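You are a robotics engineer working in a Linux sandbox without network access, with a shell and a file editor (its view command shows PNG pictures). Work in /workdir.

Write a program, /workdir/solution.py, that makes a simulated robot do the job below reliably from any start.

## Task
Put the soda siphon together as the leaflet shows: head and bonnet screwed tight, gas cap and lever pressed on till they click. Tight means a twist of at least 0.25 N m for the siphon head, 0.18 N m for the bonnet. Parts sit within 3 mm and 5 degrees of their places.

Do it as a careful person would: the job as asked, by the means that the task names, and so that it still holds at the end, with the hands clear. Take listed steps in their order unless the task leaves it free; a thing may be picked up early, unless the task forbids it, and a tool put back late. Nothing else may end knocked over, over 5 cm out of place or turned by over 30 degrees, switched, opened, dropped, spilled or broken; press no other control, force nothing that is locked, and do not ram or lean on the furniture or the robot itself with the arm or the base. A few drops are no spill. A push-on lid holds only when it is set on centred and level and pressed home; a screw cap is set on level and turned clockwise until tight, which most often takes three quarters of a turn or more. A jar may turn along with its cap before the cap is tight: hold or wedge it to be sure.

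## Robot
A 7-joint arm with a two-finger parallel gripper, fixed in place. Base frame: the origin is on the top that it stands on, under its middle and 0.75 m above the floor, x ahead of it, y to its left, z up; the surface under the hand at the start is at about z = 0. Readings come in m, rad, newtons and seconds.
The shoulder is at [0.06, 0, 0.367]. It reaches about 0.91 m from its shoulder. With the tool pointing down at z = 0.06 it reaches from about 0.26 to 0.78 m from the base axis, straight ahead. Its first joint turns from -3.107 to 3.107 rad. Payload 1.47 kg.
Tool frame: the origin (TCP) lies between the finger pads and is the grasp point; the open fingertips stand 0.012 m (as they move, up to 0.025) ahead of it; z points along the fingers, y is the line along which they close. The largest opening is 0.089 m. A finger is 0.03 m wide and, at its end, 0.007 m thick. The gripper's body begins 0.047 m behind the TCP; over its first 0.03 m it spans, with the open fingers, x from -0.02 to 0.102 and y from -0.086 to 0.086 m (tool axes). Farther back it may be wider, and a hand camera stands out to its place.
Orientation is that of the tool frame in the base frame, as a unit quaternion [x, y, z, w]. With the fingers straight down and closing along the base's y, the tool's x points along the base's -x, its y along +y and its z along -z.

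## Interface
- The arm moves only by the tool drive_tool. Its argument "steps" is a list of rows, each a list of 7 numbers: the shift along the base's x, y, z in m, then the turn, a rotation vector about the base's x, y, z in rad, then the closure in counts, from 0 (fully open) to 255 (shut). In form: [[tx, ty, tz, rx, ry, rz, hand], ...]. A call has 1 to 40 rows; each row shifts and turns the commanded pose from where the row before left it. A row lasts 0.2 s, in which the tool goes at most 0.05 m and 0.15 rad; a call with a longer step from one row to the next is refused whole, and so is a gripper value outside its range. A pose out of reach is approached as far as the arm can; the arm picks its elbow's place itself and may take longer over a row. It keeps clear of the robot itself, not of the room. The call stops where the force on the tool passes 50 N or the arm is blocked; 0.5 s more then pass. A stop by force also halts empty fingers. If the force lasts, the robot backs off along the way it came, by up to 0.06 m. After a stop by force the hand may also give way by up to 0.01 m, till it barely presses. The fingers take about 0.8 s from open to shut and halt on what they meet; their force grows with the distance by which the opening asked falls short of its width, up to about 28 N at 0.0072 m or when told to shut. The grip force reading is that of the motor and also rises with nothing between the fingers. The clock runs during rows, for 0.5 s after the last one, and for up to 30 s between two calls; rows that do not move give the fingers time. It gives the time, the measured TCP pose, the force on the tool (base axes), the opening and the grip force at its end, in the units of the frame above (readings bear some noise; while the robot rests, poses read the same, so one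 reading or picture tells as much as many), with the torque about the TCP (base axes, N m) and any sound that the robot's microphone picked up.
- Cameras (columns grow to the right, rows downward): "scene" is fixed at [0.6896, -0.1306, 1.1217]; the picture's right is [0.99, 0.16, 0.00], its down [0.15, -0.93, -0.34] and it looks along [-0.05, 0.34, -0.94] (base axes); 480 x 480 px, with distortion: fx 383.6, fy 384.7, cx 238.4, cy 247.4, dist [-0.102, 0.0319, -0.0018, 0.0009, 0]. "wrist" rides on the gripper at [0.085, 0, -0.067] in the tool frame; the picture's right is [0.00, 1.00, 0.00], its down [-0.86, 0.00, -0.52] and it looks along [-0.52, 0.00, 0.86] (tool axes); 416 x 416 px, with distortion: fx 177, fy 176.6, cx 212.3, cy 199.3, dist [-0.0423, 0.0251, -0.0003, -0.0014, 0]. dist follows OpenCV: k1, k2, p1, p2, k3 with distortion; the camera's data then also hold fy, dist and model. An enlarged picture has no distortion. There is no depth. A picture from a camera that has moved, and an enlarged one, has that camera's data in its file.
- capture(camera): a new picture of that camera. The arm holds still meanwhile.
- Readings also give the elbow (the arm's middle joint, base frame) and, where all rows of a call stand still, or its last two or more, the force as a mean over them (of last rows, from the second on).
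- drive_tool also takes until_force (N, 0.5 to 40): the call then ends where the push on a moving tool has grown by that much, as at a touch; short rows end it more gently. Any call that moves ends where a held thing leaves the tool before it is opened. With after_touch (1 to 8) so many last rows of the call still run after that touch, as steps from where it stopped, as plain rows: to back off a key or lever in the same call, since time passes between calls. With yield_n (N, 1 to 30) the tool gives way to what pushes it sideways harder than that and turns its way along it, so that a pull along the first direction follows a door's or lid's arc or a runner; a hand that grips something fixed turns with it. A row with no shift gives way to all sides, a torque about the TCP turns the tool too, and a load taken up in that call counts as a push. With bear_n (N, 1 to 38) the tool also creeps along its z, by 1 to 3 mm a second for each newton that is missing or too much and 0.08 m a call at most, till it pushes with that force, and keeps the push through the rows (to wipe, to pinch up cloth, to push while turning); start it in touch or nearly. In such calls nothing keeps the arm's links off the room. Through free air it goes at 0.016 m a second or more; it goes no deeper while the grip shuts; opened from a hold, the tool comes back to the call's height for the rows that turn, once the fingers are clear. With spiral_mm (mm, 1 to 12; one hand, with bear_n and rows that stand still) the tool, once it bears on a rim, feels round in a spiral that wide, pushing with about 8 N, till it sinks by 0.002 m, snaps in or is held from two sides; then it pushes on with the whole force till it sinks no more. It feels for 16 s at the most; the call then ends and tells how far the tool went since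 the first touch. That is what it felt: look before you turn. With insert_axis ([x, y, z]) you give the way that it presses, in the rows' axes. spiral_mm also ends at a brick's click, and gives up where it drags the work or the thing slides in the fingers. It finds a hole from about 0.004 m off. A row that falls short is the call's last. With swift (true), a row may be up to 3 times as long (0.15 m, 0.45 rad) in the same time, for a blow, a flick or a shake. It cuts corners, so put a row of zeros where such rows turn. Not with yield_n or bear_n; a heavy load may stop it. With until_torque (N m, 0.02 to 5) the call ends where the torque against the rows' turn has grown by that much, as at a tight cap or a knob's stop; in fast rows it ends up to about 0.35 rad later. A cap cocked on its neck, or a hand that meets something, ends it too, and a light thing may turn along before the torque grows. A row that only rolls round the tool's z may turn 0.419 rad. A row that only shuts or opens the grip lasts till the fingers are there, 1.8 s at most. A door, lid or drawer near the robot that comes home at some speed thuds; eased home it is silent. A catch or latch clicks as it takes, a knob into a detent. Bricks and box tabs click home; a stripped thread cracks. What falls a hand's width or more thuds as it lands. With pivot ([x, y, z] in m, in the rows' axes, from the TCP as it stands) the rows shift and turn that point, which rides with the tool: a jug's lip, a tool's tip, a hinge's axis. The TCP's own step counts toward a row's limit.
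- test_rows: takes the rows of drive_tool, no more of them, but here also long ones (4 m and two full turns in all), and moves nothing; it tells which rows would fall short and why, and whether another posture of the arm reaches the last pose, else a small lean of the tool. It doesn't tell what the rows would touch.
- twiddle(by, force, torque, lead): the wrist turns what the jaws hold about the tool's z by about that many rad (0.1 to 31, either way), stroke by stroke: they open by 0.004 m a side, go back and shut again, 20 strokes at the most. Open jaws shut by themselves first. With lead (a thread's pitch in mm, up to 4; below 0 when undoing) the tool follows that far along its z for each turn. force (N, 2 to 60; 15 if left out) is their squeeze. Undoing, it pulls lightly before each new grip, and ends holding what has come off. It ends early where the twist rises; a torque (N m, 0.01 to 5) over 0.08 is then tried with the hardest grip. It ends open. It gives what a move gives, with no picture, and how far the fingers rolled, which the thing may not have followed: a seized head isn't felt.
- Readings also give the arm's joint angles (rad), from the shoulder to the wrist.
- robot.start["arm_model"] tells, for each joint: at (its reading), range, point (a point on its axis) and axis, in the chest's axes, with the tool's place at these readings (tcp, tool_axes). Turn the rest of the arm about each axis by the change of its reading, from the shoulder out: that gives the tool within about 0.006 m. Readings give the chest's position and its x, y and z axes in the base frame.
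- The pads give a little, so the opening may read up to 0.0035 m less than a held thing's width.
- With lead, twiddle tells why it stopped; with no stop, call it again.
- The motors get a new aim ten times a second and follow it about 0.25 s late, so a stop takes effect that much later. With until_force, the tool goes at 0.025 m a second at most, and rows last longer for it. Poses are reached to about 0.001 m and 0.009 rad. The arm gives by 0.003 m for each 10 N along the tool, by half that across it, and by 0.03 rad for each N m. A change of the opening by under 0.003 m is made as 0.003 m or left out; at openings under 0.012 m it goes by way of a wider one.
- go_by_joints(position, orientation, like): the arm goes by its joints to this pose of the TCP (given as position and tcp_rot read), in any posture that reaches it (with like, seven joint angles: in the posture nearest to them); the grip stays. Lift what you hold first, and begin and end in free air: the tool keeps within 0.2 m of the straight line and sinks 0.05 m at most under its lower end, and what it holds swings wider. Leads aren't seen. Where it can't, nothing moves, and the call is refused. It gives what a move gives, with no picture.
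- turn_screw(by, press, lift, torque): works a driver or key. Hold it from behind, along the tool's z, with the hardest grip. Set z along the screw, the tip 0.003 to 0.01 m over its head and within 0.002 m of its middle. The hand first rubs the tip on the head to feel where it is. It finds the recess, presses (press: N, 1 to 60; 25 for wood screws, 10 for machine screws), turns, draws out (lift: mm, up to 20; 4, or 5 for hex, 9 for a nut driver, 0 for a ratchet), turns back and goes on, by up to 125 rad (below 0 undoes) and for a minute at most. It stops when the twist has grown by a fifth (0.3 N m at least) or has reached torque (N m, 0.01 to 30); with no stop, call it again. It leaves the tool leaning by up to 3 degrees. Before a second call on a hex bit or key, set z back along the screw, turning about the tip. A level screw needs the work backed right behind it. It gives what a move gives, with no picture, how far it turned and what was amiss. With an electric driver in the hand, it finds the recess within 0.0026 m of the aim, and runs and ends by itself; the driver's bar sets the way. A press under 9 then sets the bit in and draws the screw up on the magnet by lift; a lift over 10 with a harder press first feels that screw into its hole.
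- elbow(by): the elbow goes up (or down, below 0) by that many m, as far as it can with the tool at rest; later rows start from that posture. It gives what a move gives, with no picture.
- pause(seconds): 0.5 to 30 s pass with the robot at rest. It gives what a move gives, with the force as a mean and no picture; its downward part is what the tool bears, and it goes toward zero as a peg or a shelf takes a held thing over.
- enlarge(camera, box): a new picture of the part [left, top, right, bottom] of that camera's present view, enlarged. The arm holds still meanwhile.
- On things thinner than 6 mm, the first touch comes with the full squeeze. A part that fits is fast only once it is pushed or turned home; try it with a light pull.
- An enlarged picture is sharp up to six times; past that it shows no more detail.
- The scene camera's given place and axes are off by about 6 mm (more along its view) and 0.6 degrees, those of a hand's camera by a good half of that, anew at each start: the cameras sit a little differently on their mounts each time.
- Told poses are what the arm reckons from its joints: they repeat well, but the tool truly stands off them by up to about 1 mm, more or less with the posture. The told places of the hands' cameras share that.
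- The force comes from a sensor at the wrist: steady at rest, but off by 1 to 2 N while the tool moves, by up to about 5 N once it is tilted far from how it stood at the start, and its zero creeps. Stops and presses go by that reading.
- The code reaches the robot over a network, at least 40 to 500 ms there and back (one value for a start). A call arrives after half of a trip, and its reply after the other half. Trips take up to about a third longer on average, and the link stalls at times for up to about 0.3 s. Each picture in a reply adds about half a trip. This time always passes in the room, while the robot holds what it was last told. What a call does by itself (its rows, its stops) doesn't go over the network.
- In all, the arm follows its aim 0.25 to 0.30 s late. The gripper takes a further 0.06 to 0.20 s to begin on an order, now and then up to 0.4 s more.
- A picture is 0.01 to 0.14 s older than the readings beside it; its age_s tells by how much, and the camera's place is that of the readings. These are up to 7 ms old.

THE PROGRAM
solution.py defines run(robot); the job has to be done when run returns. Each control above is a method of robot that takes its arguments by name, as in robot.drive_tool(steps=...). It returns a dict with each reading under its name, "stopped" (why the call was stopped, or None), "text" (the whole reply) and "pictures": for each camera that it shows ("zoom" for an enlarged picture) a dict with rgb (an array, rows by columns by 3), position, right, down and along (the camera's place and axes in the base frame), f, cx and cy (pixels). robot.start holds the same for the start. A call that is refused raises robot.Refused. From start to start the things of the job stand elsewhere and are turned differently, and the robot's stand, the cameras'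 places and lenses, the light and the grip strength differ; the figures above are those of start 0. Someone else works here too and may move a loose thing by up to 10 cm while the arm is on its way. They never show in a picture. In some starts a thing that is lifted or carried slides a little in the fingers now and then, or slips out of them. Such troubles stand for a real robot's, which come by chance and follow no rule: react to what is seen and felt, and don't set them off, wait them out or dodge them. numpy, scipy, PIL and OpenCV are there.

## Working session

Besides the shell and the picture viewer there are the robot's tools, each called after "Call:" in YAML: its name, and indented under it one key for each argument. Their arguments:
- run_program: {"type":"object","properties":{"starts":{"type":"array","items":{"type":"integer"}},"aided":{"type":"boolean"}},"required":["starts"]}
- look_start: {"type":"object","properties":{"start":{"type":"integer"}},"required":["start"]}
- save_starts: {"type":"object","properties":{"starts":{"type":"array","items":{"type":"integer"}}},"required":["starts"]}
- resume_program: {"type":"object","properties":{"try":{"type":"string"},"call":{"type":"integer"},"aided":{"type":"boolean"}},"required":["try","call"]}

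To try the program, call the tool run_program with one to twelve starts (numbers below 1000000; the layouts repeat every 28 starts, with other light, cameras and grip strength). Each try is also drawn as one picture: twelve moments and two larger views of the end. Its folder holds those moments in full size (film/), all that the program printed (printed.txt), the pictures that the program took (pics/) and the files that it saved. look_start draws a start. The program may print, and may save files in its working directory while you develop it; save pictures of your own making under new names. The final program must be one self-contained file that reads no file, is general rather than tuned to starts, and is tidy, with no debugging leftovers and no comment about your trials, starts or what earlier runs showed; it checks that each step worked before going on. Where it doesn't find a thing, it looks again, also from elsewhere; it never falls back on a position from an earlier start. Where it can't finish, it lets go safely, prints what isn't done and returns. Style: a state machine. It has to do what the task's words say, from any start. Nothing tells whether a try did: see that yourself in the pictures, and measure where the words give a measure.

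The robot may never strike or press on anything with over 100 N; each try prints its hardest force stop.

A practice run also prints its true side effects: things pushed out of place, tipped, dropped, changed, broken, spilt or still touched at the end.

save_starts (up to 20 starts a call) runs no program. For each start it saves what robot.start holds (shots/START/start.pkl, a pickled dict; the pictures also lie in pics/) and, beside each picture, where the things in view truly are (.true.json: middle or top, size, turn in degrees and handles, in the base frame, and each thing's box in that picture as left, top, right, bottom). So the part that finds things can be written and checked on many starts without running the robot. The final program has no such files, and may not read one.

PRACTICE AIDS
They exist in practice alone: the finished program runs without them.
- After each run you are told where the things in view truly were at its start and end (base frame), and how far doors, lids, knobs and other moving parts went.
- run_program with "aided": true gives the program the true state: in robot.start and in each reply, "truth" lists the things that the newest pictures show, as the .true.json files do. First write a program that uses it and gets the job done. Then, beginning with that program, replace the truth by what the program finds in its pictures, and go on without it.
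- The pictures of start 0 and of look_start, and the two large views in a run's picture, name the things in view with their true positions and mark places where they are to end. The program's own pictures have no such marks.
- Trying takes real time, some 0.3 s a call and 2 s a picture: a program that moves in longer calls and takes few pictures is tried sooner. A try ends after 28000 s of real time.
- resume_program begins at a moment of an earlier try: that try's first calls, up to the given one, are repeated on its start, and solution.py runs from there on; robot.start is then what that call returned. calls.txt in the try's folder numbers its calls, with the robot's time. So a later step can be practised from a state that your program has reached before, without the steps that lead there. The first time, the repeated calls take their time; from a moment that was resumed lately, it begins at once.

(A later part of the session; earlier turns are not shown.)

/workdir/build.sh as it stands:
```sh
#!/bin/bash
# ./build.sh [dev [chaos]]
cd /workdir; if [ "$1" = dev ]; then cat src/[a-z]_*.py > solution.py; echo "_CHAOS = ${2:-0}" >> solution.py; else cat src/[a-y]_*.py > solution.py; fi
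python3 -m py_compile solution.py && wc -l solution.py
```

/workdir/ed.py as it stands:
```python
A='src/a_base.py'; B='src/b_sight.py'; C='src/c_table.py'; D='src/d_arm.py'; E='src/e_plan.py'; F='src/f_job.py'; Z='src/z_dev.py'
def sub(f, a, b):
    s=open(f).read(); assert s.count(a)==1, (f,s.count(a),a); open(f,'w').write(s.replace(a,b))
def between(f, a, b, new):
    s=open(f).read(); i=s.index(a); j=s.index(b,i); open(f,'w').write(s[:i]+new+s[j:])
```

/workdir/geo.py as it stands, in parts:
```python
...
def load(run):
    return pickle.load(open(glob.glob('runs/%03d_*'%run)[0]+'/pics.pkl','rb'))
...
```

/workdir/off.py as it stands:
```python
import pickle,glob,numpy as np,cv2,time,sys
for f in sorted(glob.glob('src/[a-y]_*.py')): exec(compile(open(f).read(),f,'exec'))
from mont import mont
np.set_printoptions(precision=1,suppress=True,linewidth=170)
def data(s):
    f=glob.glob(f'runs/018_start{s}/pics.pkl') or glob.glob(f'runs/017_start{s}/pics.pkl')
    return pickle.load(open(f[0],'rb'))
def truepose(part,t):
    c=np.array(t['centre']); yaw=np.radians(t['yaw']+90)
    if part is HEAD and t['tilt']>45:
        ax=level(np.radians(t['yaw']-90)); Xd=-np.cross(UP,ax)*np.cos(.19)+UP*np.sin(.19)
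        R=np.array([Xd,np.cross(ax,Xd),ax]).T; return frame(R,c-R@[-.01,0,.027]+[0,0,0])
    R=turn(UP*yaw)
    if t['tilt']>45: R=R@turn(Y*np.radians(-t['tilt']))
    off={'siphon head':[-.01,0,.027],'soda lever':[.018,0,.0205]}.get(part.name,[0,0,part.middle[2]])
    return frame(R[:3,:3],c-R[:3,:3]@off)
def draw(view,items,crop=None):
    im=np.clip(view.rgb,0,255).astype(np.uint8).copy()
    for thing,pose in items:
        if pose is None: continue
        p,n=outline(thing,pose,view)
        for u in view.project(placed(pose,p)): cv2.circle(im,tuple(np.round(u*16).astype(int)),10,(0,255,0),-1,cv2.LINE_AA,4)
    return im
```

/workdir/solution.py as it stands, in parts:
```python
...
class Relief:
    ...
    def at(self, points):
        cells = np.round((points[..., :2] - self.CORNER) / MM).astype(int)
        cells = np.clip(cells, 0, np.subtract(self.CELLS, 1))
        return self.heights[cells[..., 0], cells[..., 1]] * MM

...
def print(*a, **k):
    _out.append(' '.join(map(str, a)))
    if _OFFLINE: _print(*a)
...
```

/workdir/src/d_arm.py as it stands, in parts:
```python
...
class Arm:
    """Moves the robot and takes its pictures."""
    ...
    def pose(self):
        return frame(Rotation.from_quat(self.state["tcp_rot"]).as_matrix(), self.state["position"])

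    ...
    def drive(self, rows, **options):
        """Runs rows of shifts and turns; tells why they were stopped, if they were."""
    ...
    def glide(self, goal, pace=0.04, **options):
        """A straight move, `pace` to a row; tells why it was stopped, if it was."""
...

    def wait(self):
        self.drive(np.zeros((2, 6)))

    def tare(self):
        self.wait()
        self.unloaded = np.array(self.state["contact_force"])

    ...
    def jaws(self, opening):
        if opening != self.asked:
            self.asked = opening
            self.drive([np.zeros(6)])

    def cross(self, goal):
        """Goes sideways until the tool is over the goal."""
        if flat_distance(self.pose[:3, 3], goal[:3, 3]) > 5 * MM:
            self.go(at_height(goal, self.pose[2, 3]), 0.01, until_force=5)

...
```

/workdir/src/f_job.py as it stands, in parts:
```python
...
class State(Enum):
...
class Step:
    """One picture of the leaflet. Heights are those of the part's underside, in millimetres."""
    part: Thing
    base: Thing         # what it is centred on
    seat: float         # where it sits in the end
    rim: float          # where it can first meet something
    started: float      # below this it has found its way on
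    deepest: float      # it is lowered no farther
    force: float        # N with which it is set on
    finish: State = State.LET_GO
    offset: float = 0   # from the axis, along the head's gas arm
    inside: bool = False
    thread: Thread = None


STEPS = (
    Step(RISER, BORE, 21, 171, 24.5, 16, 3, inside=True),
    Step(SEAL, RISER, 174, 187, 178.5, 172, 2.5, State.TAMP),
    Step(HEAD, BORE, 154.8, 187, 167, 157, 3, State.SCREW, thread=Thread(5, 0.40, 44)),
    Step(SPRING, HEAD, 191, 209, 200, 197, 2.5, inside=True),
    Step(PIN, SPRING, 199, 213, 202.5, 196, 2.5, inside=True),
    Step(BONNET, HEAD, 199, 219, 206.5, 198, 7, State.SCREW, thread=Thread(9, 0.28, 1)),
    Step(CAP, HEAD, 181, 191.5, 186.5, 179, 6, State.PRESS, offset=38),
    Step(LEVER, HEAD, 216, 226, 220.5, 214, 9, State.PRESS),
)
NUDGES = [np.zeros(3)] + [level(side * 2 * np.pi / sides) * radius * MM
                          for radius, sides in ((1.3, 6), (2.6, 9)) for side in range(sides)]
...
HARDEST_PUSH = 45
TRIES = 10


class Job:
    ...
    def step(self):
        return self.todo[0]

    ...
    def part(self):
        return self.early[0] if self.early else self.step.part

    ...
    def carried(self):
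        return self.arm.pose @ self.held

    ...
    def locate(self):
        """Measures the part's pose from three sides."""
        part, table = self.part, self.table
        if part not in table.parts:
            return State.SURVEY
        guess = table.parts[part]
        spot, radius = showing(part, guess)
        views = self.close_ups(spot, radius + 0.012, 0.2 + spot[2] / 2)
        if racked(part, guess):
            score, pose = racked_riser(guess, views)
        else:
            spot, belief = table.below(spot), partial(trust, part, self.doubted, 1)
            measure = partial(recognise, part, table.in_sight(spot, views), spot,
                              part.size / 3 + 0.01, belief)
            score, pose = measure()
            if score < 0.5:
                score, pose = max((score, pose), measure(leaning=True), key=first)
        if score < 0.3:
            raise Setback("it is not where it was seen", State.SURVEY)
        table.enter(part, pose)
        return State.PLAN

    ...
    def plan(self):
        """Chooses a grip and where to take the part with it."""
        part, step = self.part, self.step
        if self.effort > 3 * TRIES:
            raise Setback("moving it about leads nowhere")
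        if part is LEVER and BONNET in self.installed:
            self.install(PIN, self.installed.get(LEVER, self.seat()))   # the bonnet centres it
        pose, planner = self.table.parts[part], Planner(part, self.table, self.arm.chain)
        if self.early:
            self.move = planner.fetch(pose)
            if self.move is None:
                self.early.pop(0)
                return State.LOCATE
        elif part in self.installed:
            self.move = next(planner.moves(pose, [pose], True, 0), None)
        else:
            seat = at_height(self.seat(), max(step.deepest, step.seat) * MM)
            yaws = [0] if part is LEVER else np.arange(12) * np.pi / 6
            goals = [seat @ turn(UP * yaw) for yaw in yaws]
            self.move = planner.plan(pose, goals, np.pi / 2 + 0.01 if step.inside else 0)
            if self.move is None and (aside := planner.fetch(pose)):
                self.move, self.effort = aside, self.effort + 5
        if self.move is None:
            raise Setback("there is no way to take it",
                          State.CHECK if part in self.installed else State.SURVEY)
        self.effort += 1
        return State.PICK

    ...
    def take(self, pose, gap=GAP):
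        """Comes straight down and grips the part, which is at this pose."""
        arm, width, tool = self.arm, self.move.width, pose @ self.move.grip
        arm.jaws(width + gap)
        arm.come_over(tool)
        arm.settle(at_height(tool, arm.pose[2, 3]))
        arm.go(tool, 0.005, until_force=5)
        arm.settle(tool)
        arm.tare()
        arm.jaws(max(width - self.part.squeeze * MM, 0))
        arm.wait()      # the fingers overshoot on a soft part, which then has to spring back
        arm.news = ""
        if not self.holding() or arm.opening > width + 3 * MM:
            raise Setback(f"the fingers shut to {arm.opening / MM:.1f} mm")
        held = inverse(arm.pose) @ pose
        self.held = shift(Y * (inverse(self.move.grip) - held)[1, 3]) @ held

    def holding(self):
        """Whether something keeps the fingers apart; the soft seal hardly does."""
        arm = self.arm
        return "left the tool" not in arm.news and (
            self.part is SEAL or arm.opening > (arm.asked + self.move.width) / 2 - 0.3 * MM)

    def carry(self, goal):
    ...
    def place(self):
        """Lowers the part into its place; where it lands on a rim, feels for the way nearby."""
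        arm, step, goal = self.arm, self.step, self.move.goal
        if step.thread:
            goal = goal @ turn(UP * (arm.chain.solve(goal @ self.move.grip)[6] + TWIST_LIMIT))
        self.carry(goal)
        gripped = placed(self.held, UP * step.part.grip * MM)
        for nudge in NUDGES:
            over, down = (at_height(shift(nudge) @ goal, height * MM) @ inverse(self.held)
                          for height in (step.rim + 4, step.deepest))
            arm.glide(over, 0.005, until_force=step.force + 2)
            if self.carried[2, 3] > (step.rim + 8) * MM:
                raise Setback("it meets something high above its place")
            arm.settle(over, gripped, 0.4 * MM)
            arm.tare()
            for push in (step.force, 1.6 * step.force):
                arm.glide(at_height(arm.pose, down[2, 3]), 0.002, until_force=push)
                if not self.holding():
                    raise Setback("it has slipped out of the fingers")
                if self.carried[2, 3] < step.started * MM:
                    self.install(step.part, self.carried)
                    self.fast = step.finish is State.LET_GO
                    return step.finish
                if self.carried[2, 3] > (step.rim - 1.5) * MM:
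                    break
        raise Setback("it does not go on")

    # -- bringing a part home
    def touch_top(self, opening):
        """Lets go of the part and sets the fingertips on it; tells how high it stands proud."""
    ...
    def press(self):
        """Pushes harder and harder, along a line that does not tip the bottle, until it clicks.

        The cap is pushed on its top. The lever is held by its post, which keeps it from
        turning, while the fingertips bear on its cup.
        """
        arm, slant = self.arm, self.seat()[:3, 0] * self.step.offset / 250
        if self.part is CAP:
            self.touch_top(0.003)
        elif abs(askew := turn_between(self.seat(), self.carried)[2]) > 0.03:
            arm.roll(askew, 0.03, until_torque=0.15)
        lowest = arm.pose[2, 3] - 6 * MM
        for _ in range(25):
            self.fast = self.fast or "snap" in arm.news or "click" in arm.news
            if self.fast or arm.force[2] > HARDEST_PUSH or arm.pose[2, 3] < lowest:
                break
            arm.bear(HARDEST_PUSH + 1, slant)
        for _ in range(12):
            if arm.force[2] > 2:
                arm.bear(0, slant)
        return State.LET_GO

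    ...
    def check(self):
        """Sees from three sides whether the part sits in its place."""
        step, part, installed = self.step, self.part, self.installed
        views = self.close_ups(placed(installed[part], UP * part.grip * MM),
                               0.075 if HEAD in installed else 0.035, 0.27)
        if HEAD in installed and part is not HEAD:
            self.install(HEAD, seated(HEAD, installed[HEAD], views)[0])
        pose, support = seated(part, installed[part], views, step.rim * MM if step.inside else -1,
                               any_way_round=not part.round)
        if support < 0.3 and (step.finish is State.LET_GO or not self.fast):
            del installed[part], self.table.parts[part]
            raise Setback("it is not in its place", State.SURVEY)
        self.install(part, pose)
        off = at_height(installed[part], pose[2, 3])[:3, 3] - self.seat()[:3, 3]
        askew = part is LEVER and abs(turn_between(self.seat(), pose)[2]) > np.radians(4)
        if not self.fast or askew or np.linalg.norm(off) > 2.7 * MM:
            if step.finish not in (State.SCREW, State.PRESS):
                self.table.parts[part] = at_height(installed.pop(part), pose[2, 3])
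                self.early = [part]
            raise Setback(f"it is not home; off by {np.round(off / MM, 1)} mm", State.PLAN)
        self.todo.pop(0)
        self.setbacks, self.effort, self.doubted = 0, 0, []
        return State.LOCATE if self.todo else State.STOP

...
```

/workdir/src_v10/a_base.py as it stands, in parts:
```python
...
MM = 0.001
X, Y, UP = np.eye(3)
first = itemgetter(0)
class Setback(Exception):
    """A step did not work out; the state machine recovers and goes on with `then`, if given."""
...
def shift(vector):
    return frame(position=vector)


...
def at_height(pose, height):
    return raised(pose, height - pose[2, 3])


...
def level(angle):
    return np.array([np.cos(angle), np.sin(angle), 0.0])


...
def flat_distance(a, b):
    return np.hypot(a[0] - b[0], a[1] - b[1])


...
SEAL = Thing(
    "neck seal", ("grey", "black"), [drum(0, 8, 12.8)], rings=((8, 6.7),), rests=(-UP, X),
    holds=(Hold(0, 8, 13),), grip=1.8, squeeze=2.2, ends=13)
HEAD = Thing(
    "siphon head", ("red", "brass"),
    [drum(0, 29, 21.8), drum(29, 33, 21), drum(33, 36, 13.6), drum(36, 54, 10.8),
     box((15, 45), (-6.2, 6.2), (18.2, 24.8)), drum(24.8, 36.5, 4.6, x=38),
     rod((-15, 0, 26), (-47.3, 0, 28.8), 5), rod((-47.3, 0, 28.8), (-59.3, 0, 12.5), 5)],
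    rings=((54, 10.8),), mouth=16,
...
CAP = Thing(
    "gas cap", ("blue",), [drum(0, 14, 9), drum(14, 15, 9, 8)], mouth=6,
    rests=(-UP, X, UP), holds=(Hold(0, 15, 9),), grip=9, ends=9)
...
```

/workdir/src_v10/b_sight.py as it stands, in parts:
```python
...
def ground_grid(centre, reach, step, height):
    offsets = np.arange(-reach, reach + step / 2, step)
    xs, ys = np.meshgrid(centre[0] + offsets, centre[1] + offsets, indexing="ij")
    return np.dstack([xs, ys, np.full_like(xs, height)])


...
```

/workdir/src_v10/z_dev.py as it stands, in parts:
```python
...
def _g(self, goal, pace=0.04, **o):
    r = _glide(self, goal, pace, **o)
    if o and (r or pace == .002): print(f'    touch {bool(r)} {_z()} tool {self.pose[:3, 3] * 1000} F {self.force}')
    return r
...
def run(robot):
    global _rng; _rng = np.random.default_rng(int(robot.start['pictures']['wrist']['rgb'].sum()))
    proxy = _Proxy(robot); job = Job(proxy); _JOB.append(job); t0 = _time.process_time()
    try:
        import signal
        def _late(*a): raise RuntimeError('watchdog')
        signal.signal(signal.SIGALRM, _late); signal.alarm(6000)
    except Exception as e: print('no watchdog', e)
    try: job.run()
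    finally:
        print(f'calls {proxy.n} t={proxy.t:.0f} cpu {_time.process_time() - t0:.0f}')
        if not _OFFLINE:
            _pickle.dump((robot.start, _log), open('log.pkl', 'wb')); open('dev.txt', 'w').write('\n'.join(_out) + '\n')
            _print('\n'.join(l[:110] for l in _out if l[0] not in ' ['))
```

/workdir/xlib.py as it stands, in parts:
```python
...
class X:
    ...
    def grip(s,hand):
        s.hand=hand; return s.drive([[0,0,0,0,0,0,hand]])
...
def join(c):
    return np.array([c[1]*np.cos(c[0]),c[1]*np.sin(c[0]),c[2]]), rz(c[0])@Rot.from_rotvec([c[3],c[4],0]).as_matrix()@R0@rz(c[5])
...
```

```bash
cd /workdir
python3 - <<'E'
import pickle
s,L=pickle.load(open('runs/039_start80/log.pkl','rb'))
for i in range(574,581):
    n,k,r=L[i]; print(i+1,n,len(k.get('steps',[])),k.get('until_force'),r['position'],round(k['steps'][0][6]) if 'steps' in k else '')
E
cat > x1.py <<'E'
PACE, FORCE = %s, %s
import numpy as np
def run(robot):
    pos=np.array(robot.start['position']); home=np.array([.4622,.2466,.2300]); out=[]
    def rows(d,pace,**o):
        nonlocal pos
        n=int(np.linalg.norm(d)/pace)+1
        r=robot.drive_tool(steps=[[*map(float,d/n),0,0,0,226]]*n,**o); pos=np.array(r['position']); return r
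    for dx,dy in [(0,0),(.7,0),(1.3,0),(0,1.3),(0,-1.3),(-1.3,0),(2,0),(2.6,0),(0,0),(-2.6,0),(1.8,1.8),(0,0)]:
        goal=home+[dx/1000,dy/1000,0]
        rows((goal-pos)*[0,0,1],.005)
        for _ in range(3): rows(.8*(goal-pos),.005)
        rows(np.array([0,0,.2133-pos[2]]),PACE,until_force=FORCE); z=pos[2]*1000-34.3
        rows(np.array([0,0,home[2]-pos[2]]),.005)
        t=[t for t in robot.capture(camera='wrist')['truth'] if t['name']=='gas cap']
        out.append(f'({dx},{dy}) z{z:.1f} t{t[0]["tilt"] if t else None}')
    print(PACE,FORCE,'; '.join(out))
E
python3 -c "open('solution.py','w').write(open('x1.py').read()%(0.002,6))"
```

```text
575 drive_tool 1 None [0.4628, 0.2466, 0.2296] 226
576 drive_tool 1 None [0.4619, 0.2468, 0.2294] 226
577 drive_tool 2 None [0.462, 0.2468, 0.2295] 226
578 drive_tool 9 6 [0.4628, 0.2466, 0.2249] 226
579 drive_tool 1 8 [0.4623, 0.2469, 0.2297] 226
580 drive_tool 1 None [0.4639, 0.2458, 0.2297] 226
581 drive_tool 1 None [0.4635, 0.2471, 0.2294] 226
```

Call:
resume_program:
  try: "039_start80"
  call: 577
  aided: true

```text
start 80: the program ran to its end; ended at 1153 s after 84 calls; force stops 0; side effects: sif gas is still touched; picture: runs/040_start80/film.png
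truly, at the start (base frame, m): riser tube middle [0.247, 0.271, 0.101], turned -14.0 degrees; neck seal middle [0.329, 0.121, 0.004], turned 147.0 degrees; valve pin middle [0.639, 0.114, 0.021], turned 119.0 degrees; siphon head middle [0.698, 0.272, 0.02], turned 78.0 degrees; bonnet middle [0.807, 0.172, 0.014], turned 99.0 degrees; gas cap middle [0.587, -0.01, 0.008], turned 155.0 degrees; soda lever middle [0.809, 0.312, 0.02], turned 68.0 degrees; siphon bottle middle [0.5, 0.245, 0.088], turned 0.0 degrees; peg board middle [0.297, 0.244, 0.084], turned -14.0 degrees
truly, at the end (base frame, m): valve pin middle [0.5, 0.245, 0.22], turned 54.0 degrees; siphon head middle [0.508, 0.244, 0.182], turned 87.0 degrees; bonnet middle [0.499, 0.245, 0.212], turned 56.0 degrees; gas cap middle [0.461, 0.247, 0.204], turned -29.0 degrees; soda lever middle [0.548, 0.08, 0.02], turned 60.0 degrees; siphon bottle middle [0.499, 0.245, 0.088], turned 0.0 degrees; peg board middle [0.296, 0.243, 0.084], turned -14.0 degrees
0.002 6 (0,0) z189.0 t16; (0.7,0) z187.4 t15; (1.3,0) z187.2 t15; (0,1.3) z187.3 t14; (0,-1.3) z187.2 t14; (-1.3,0) z186.8 t12; (2,0) z188.5 t18; (2.6,0) z187.2 t25; (0,0) z194.1 t25; (-2.6,0) z194.6 t25; (1.8,1.8) z191.5 t25; (0,0) z193.8 t25
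```

```bash
cd /workdir && python3 -c "open('solution.py','w').write(open('x1.py').read()%(0.001,2.5))"
```

```text
(no output)
```

Call:
resume_program:
  try: "039_start80"
  call: 577
  aided: true

```text
start 80: the program ran to its end; ended at 1150 s after 84 calls; force stops 0; side effects: sif gas is still touched; picture: runs/041_start80/film.png
truly, at the start (base frame, m): riser tube middle [0.247, 0.271, 0.101], turned -14.0 degrees; neck seal middle [0.329, 0.121, 0.004], turned 147.0 degrees; valve pin middle [0.639, 0.114, 0.021], turned 119.0 degrees; siphon head middle [0.698, 0.272, 0.02], turned 78.0 degrees; bonnet middle [0.807, 0.172, 0.014], turned 99.0 degrees; gas cap middle [0.587, -0.01, 0.008], turned 155.0 degrees; soda lever middle [0.809, 0.312, 0.02], turned 68.0 degrees; siphon bottle middle [0.5, 0.245, 0.088], turned 0.0 degrees; peg board middle [0.297, 0.244, 0.084], turned -14.0 degrees
truly, at the end (base frame, m): valve pin middle [0.501, 0.245, 0.22], turned 54.0 degrees; siphon head middle [0.509, 0.244, 0.182], turned 87.0 degrees; bonnet middle [0.5, 0.245, 0.212], turned 56.0 degrees; gas cap middle [0.463, 0.246, 0.204], turned -28.0 degrees; soda lever middle [0.548, 0.08, 0.02], turned 60.0 degrees; siphon bottle middle [0.5, 0.245, 0.088], turned 1.0 degrees; peg board middle [0.296, 0.243, 0.084], turned -14.0 degrees
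0.001 2.5 (0,0) z191.8 t0; (0.7,0) z192.5 t0; (1.3,0) z192.2 t1; (0,1.3) z192.3 t1; (0,-1.3) z192.2 t1; (-1.3,0) z191.4 t1; (2,0) z193.2 t1; (2.6,0) z193.1 t2; (0,0) z190.9 t2; (-2.6,0) z192.3 t2; (1.8,1.8) z192.9 t2; (0,0) z190.4 t3
```

```bash
cd /workdir && cat > x2.py <<'E'
import numpy as np
def run(robot):
    pos=np.array(robot.start['position']); home=np.array([.4622,.2466,.2300]); out=[]
    def rows(d,pace,**o):
        nonlocal pos
        n=int(np.linalg.norm(d)/pace)+1
        r=robot.drive_tool(steps=[[*map(float,d/n),0,0,0,226]]*n,**o); pos=np.array(r['position']); return r
    for dy in (0,.7,-.7):
      for dx in (-2.4,-1.8,-1.2,-.6,0,.6):
        goal=home+[dx/1000,dy/1000,0]
        for _ in range(3): rows(.8*(goal-pos),.005)
        rows(np.array([0,0,.2133-pos[2]]),.001,until_force=2.5); z=pos[2]*1000-34.3; at=(pos-home)*1000; s=f'({at[0]:.1f},{at[1]:.1f}) {z:.1f}'
        if z<191:
            for _ in range(2):
                rows(np.array([0,0,.2133-pos[2]]),.001,until_force=3.5); s+=f'>{pos[2]*1000-34.3:.1f}'
        rows(np.array([0,0,home[2]-pos[2]]),.005)
        t=[t for t in robot.capture(camera='wrist')['truth'] if t['name']=='gas cap']
        out.append(s+f' t{t[0]["tilt"] if t else None}')
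    print('; '.join(out))
E
cp x2.py solution.py
```

```text
(no output)
```

Call:
resume_program:
  try: "039_start80"
  call: 577
  aided: true

```text
start 80: the program ran to its end; ended at 1193 s after 116 calls; force stops 0; side effects: sif gas is still touched; picture: runs/042_start80/film.png
truly, at the start (base frame, m): riser tube middle [0.247, 0.271, 0.101], turned -14.0 degrees; neck seal middle [0.329, 0.121, 0.004], turned 147.0 degrees; valve pin middle [0.639, 0.114, 0.021], turned 119.0 degrees; siphon head middle [0.698, 0.272, 0.02], turned 78.0 degrees; bonnet middle [0.807, 0.172, 0.014], turned 99.0 degrees; gas cap middle [0.587, -0.01, 0.008], turned 155.0 degrees; soda lever middle [0.809, 0.312, 0.02], turned 68.0 degrees; siphon bottle middle [0.5, 0.245, 0.088], turned 0.0 degrees; peg board middle [0.297, 0.244, 0.084], turned -14.0 degrees
truly, at the end (base frame, m): valve pin middle [0.5, 0.245, 0.22], turned 55.0 degrees; siphon head middle [0.509, 0.245, 0.182], turned 88.0 degrees; bonnet middle [0.5, 0.245, 0.212], turned 57.0 degrees; gas cap middle [0.464, 0.246, 0.204], turned -28.0 degrees; soda lever middle [0.548, 0.08, 0.02], turned 60.0 degrees; siphon bottle middle [0.5, 0.245, 0.088], turned 1.0 degrees; peg board middle [0.296, 0.243, 0.084], turned -14.0 degrees
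(-2.1,0.3) 191.8 t0; (-1.1,0.4) 182.6>182.6>182.6 t0; (-0.7,0.3) 190.9>182.6>182.6 t0; (-0.7,-0.2) 191.3 t0; (0.5,0.2) 192.1 t1; (1.4,1.0) 193.1 t1; (-1.6,1.1) 191.6 t1; (-1.1,0.7) 191.5 t1; (-0.6,0.3) 191.1 t1; (-0.6,1.2) 191.6 t1; (0.5,1.3) 192.4 t1; (1.2,0.5) 192.6 t1; (-1.2,-0.6) 191.1 t1; (-1.6,0.1) 182.5>182.5>182.5 t1; (-1.2,-0.7) 190.9>191.1>190.5 t3; (-0.3,-0.7) 191.0 t3; (0.1,-0.6) 191.3 t3; (0.9,-0.1) 192.0 t3
```

```bash
cd /workdir && cat > e21.py <<'E'
from ed import *
sub(D,'''    def wait(self):
        self.drive(np.zeros((2, 6)))

    def tare(self):
        self.wait()
''','''    def tare(self):
        self.drive(np.zeros((2, 6)))
''')
sub(D,'''    def cross(self, goal):
''','''    def grip(self, opening):
        """Shuts the fingers and lets them come to rest; on a soft thing they overshoot at first."""
        self.jaws(opening)
        for _ in range(5):
            before = self.opening
            if not self.drive(np.zeros((2, 6))) and abs(self.opening - before) < 0.3 * MM:
                break
        self.news = ""

    def cross(self, goal):
''')
between(F,'        arm.jaws(max(width - self.part.squeeze * MM, 0))\n','        if not self.holding() or','        arm.grip(max(width - self.part.squeeze * MM, 0))\n')
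sub(F,'''        """Whether something keeps the fingers apart; the soft seal hardly does."""
        arm = self.arm
        return "left the tool" not in arm.news and (
            self.part is SEAL or arm.opening > (arm.asked + self.move.width) / 2 - 0.3 * MM)
''','''        """Whether something keeps the fingers apart; the soft seal hardly does, but is heard."""
        arm = self.arm
        return "left the tool" not in arm.news and (
            "thud" not in arm.news if self.part is SEAL
            else arm.opening > (arm.asked + self.move.width) / 2 - 0.3 * MM)
''')
sub(F,'''    thread: Thread = None


STEPS''','''    funnel: bool = False    # its mouth is narrow and chamfered, and a firm touch would tilt it
    thread: Thread = None

    def next_aim(self, touches):
        """The likeliest untried way in, from the aims and heights of the touches so far."""
        slope, spacing = (0.9, 0.5 * MM) if self.funnel else (0, 1.25 * MM)
        aims = ground_grid((0, 0), 3 * MM, 0.15 * MM, 0).reshape(-1, 3)
        apart = np.linalg.norm((aims[:, None] - touches)[..., :2], axis=2)
        misfit = len(touches) * np.var(touches[:, 2] - slope * apart, axis=1) / (0.4 * MM) ** 2
        cost = misfit + (np.linalg.norm(aims, axis=1) / (1.2 * MM)) ** 2
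        return aims[np.where(apart.min(axis=1) > spacing, cost, np.inf).argmin()]


STEPS''')
sub(F,'Step(CAP, HEAD, 181, 191.5, 186.5, 179, 6, State.PRESS, offset=38),','Step(CAP, HEAD, 181, 191.5, 185.5, 179, 2.5, State.PRESS, offset=38, funnel=True),')
between(F,'NUDGES = [','TILES = ','')
sub(F,'TRIES = 10\n','TRIES = 20\n')
sub(F,'if self.effort > 3 * TRIES:','if self.effort > 2 * TRIES:')
sub(F,'''        if score < 0.3:
            raise Setback("it is not where it was seen"''','''        if score < 0.25:
            raise Setback("it is not where it was seen"''')
sub(F,'''        for nudge in NUDGES:
            over, down = (at_height(shift(nudge) @ goal,''','''        aim, touches, pace = np.zeros(3), [], MM if step.funnel else 2 * MM
        for _ in range(16):
            over, down = (at_height(shift(aim) @ goal,''')
sub(F,'arm.glide(at_height(arm.pose, down[2, 3]), 0.002, until_force=push)','arm.glide(at_height(arm.pose, down[2, 3]), pace, until_force=push)')
sub(F,'''                    break
        raise Setback("it does not go on")''','''                    break
            touches.append(aim + UP * self.carried[2, 3])
            aim = step.next_aim(np.array(touches))
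        raise Setback("it does not go on")''')
sub(F,'''        The cap is pushed on its top. The lever is held by its post, which keeps it from
        turning, while the fingertips bear on its cup.
''','''        The cap is pushed on its top, unless it stands so high that it must be askew. The lever
        is held by its post, which keeps it from turning, while the fingertips bear on its cup.
''')
sub(F,'''            self.touch_top(0.003)
''','''            if self.touch_top(0.003) > 5 * MM:
                return State.LET_GO
''')
sub(F,'''        if support < 0.3 and (step.finish is State.LET_GO or not self.fast):
''','''        missing = support < 0.3 or pose[2, 3] < (step.seat - 4) * MM
        if missing and (step.finish is State.LET_GO or not self.fast):
''')
sub(F,'''            if step.finish not in (State.SCREW, State.PRESS):
''','''            perched = not self.fast and pose[2, 3] > step.started * MM
            if perched or step.finish not in (State.SCREW, State.PRESS):
''')
sub(Z,'> 1500','> 4000'); sub(Z,'alarm(6000)','alarm(9000)'); sub(Z,'pace == .002','pace <= .002')
E
python3 e21.py && ./build.sh dev && awk 'length>100' src/[a-y]*.py; grep -n "NUDGES" src/*.py
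python3 - <<'E'
from off import *
for st in (STEPS[1],):
    aim=np.zeros(3);T=[]
    for k in range(16): T.append(aim+UP*.18); aim=st.next_aim(np.array(T))
    T=np.array(T)[:,:2]*1000; print('radii',np.hypot(*T.T))
    g=np.random.default_rng(0).uniform(-2.6,2.6,(5000,2)); g=g[np.hypot(*g.T)<2.6]; print('cover',np.percentile(np.linalg.norm(g[:,None]-T,axis=2).min(1),(50,95,100)))
rng=np.random.default_rng(1); st=STEPS[6]
for err in (.8,1.5,2.5):
    N=[]
    for _ in range(300):
        c=level(rng.uniform(0,6.3))*err*MM; aim=np.zeros(3);T=[]
        for k in range(1,17):
            r=flat_distance(aim+rng.normal(0,.25*MM,3),c)
            if r<.55*MM: break
            T.append(aim+UP*(.1904+.9*min(r,3*MM)+rng.normal(0,.3*MM))); aim=st.next_aim(np.array(T))
        else: k=99
        N.append(k)
    print(err,np.percentile(N,(50,90,99)),np.mean(np.array(N)==99))
E
grep -h "bear\|touch" -B1 runs/03[4-9]*/dev.txt | grep -A1 "press gas cap" | grep touch | sed 's/.*tool \[//; s/\].*//' | awk '{print $3}' | sort -n | sed -n '1p;$p' ; grep -h -A1 "press gas cap" runs/03[3-9]*/dev.txt | grep touch | sed 's/.*tool \[//; s/\].*//' | awk '{print $3}' | sort -n | tail -6 | tr '\n' ' '
```

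```text
2025 solution.py
radii [0.  1.3 1.3 1.3 1.3 1.8 1.8 1.8 1.8 2.5 2.5 2.5 2.5 2.5 2.5 2.5]
cover [0.5 0.8 1.3]
0.8 [ 3.   7.  16.8] 0.01
1.5 [ 7. 10. 99.] 0.013333333333333334
2.5 [11. 15. 99.] 0.04666666666666667
221.1
230.5
222.7 222.7 222.7 222.9 222.9 230.5 
```

```bash
cd /workdir && ls && wc -l src/*.py
```

```text
__pycache__
b65.npy
build.sh
c1.py
c2.py
c3.py
c4.py
dr.py
e1.py
e10.py
e11.py
e12.py
e13.py
e14.py
e15.py
e16.py
e17.py
e18.py
e19.py
e2.py
e20.py
e21.py
e3.py
e4.py
e5.py
e6.py
e7.py
e8.py
e9.py
ed.py
final_v9.py
g1.py
g2.py
geo.py
lg.py
m.png
mont.py
off.py
pc.py
pics
pm.py
runs
rv.py
shots
sl.py
sol_keep.py
solution.py
src
src_v10
src_v5
src_v6
src_v7
src_v8
src_v9
st.py
start0
t1.py
t10.py
t10.sh
t11.py
t12.py
t13.py
t14.py
t15.py
t16.py
t17.py
t18.py
t19.py
t2.py
t20.py
t21.py
t22.py
t23.py
t24.py
t25.py
t26.py
t27.py
t28.py
t29.py
t3.py
t30.py
t31.py
t32.py
t33.py
t34.py
t35.py
t36.py
t37.py
t38.py
t39.py
t4.py
t40.py
t41.py
t42.py
t43.py
t44.py
t45.py
t46.py
t47.py
t48.py
t49.py
t5.py
t50.py
t51.py
t52.py
t53.py
t54.py
t55.py
t55a.txt
t55b.txt
t56.py
t57.py
t58.py
t6.py
t7.py
t7.sh
t8.py
t9.py
tr.py
v
x1.py
x2.py
xlib.py
  246 src/a_base.py
  312 src/b_sight.py
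  259 src/c_table.py
  385 src/d_arm.py
  182 src/e_plan.py
  510 src/f_job.py
  130 src/z_dev.py
 2024 total
```

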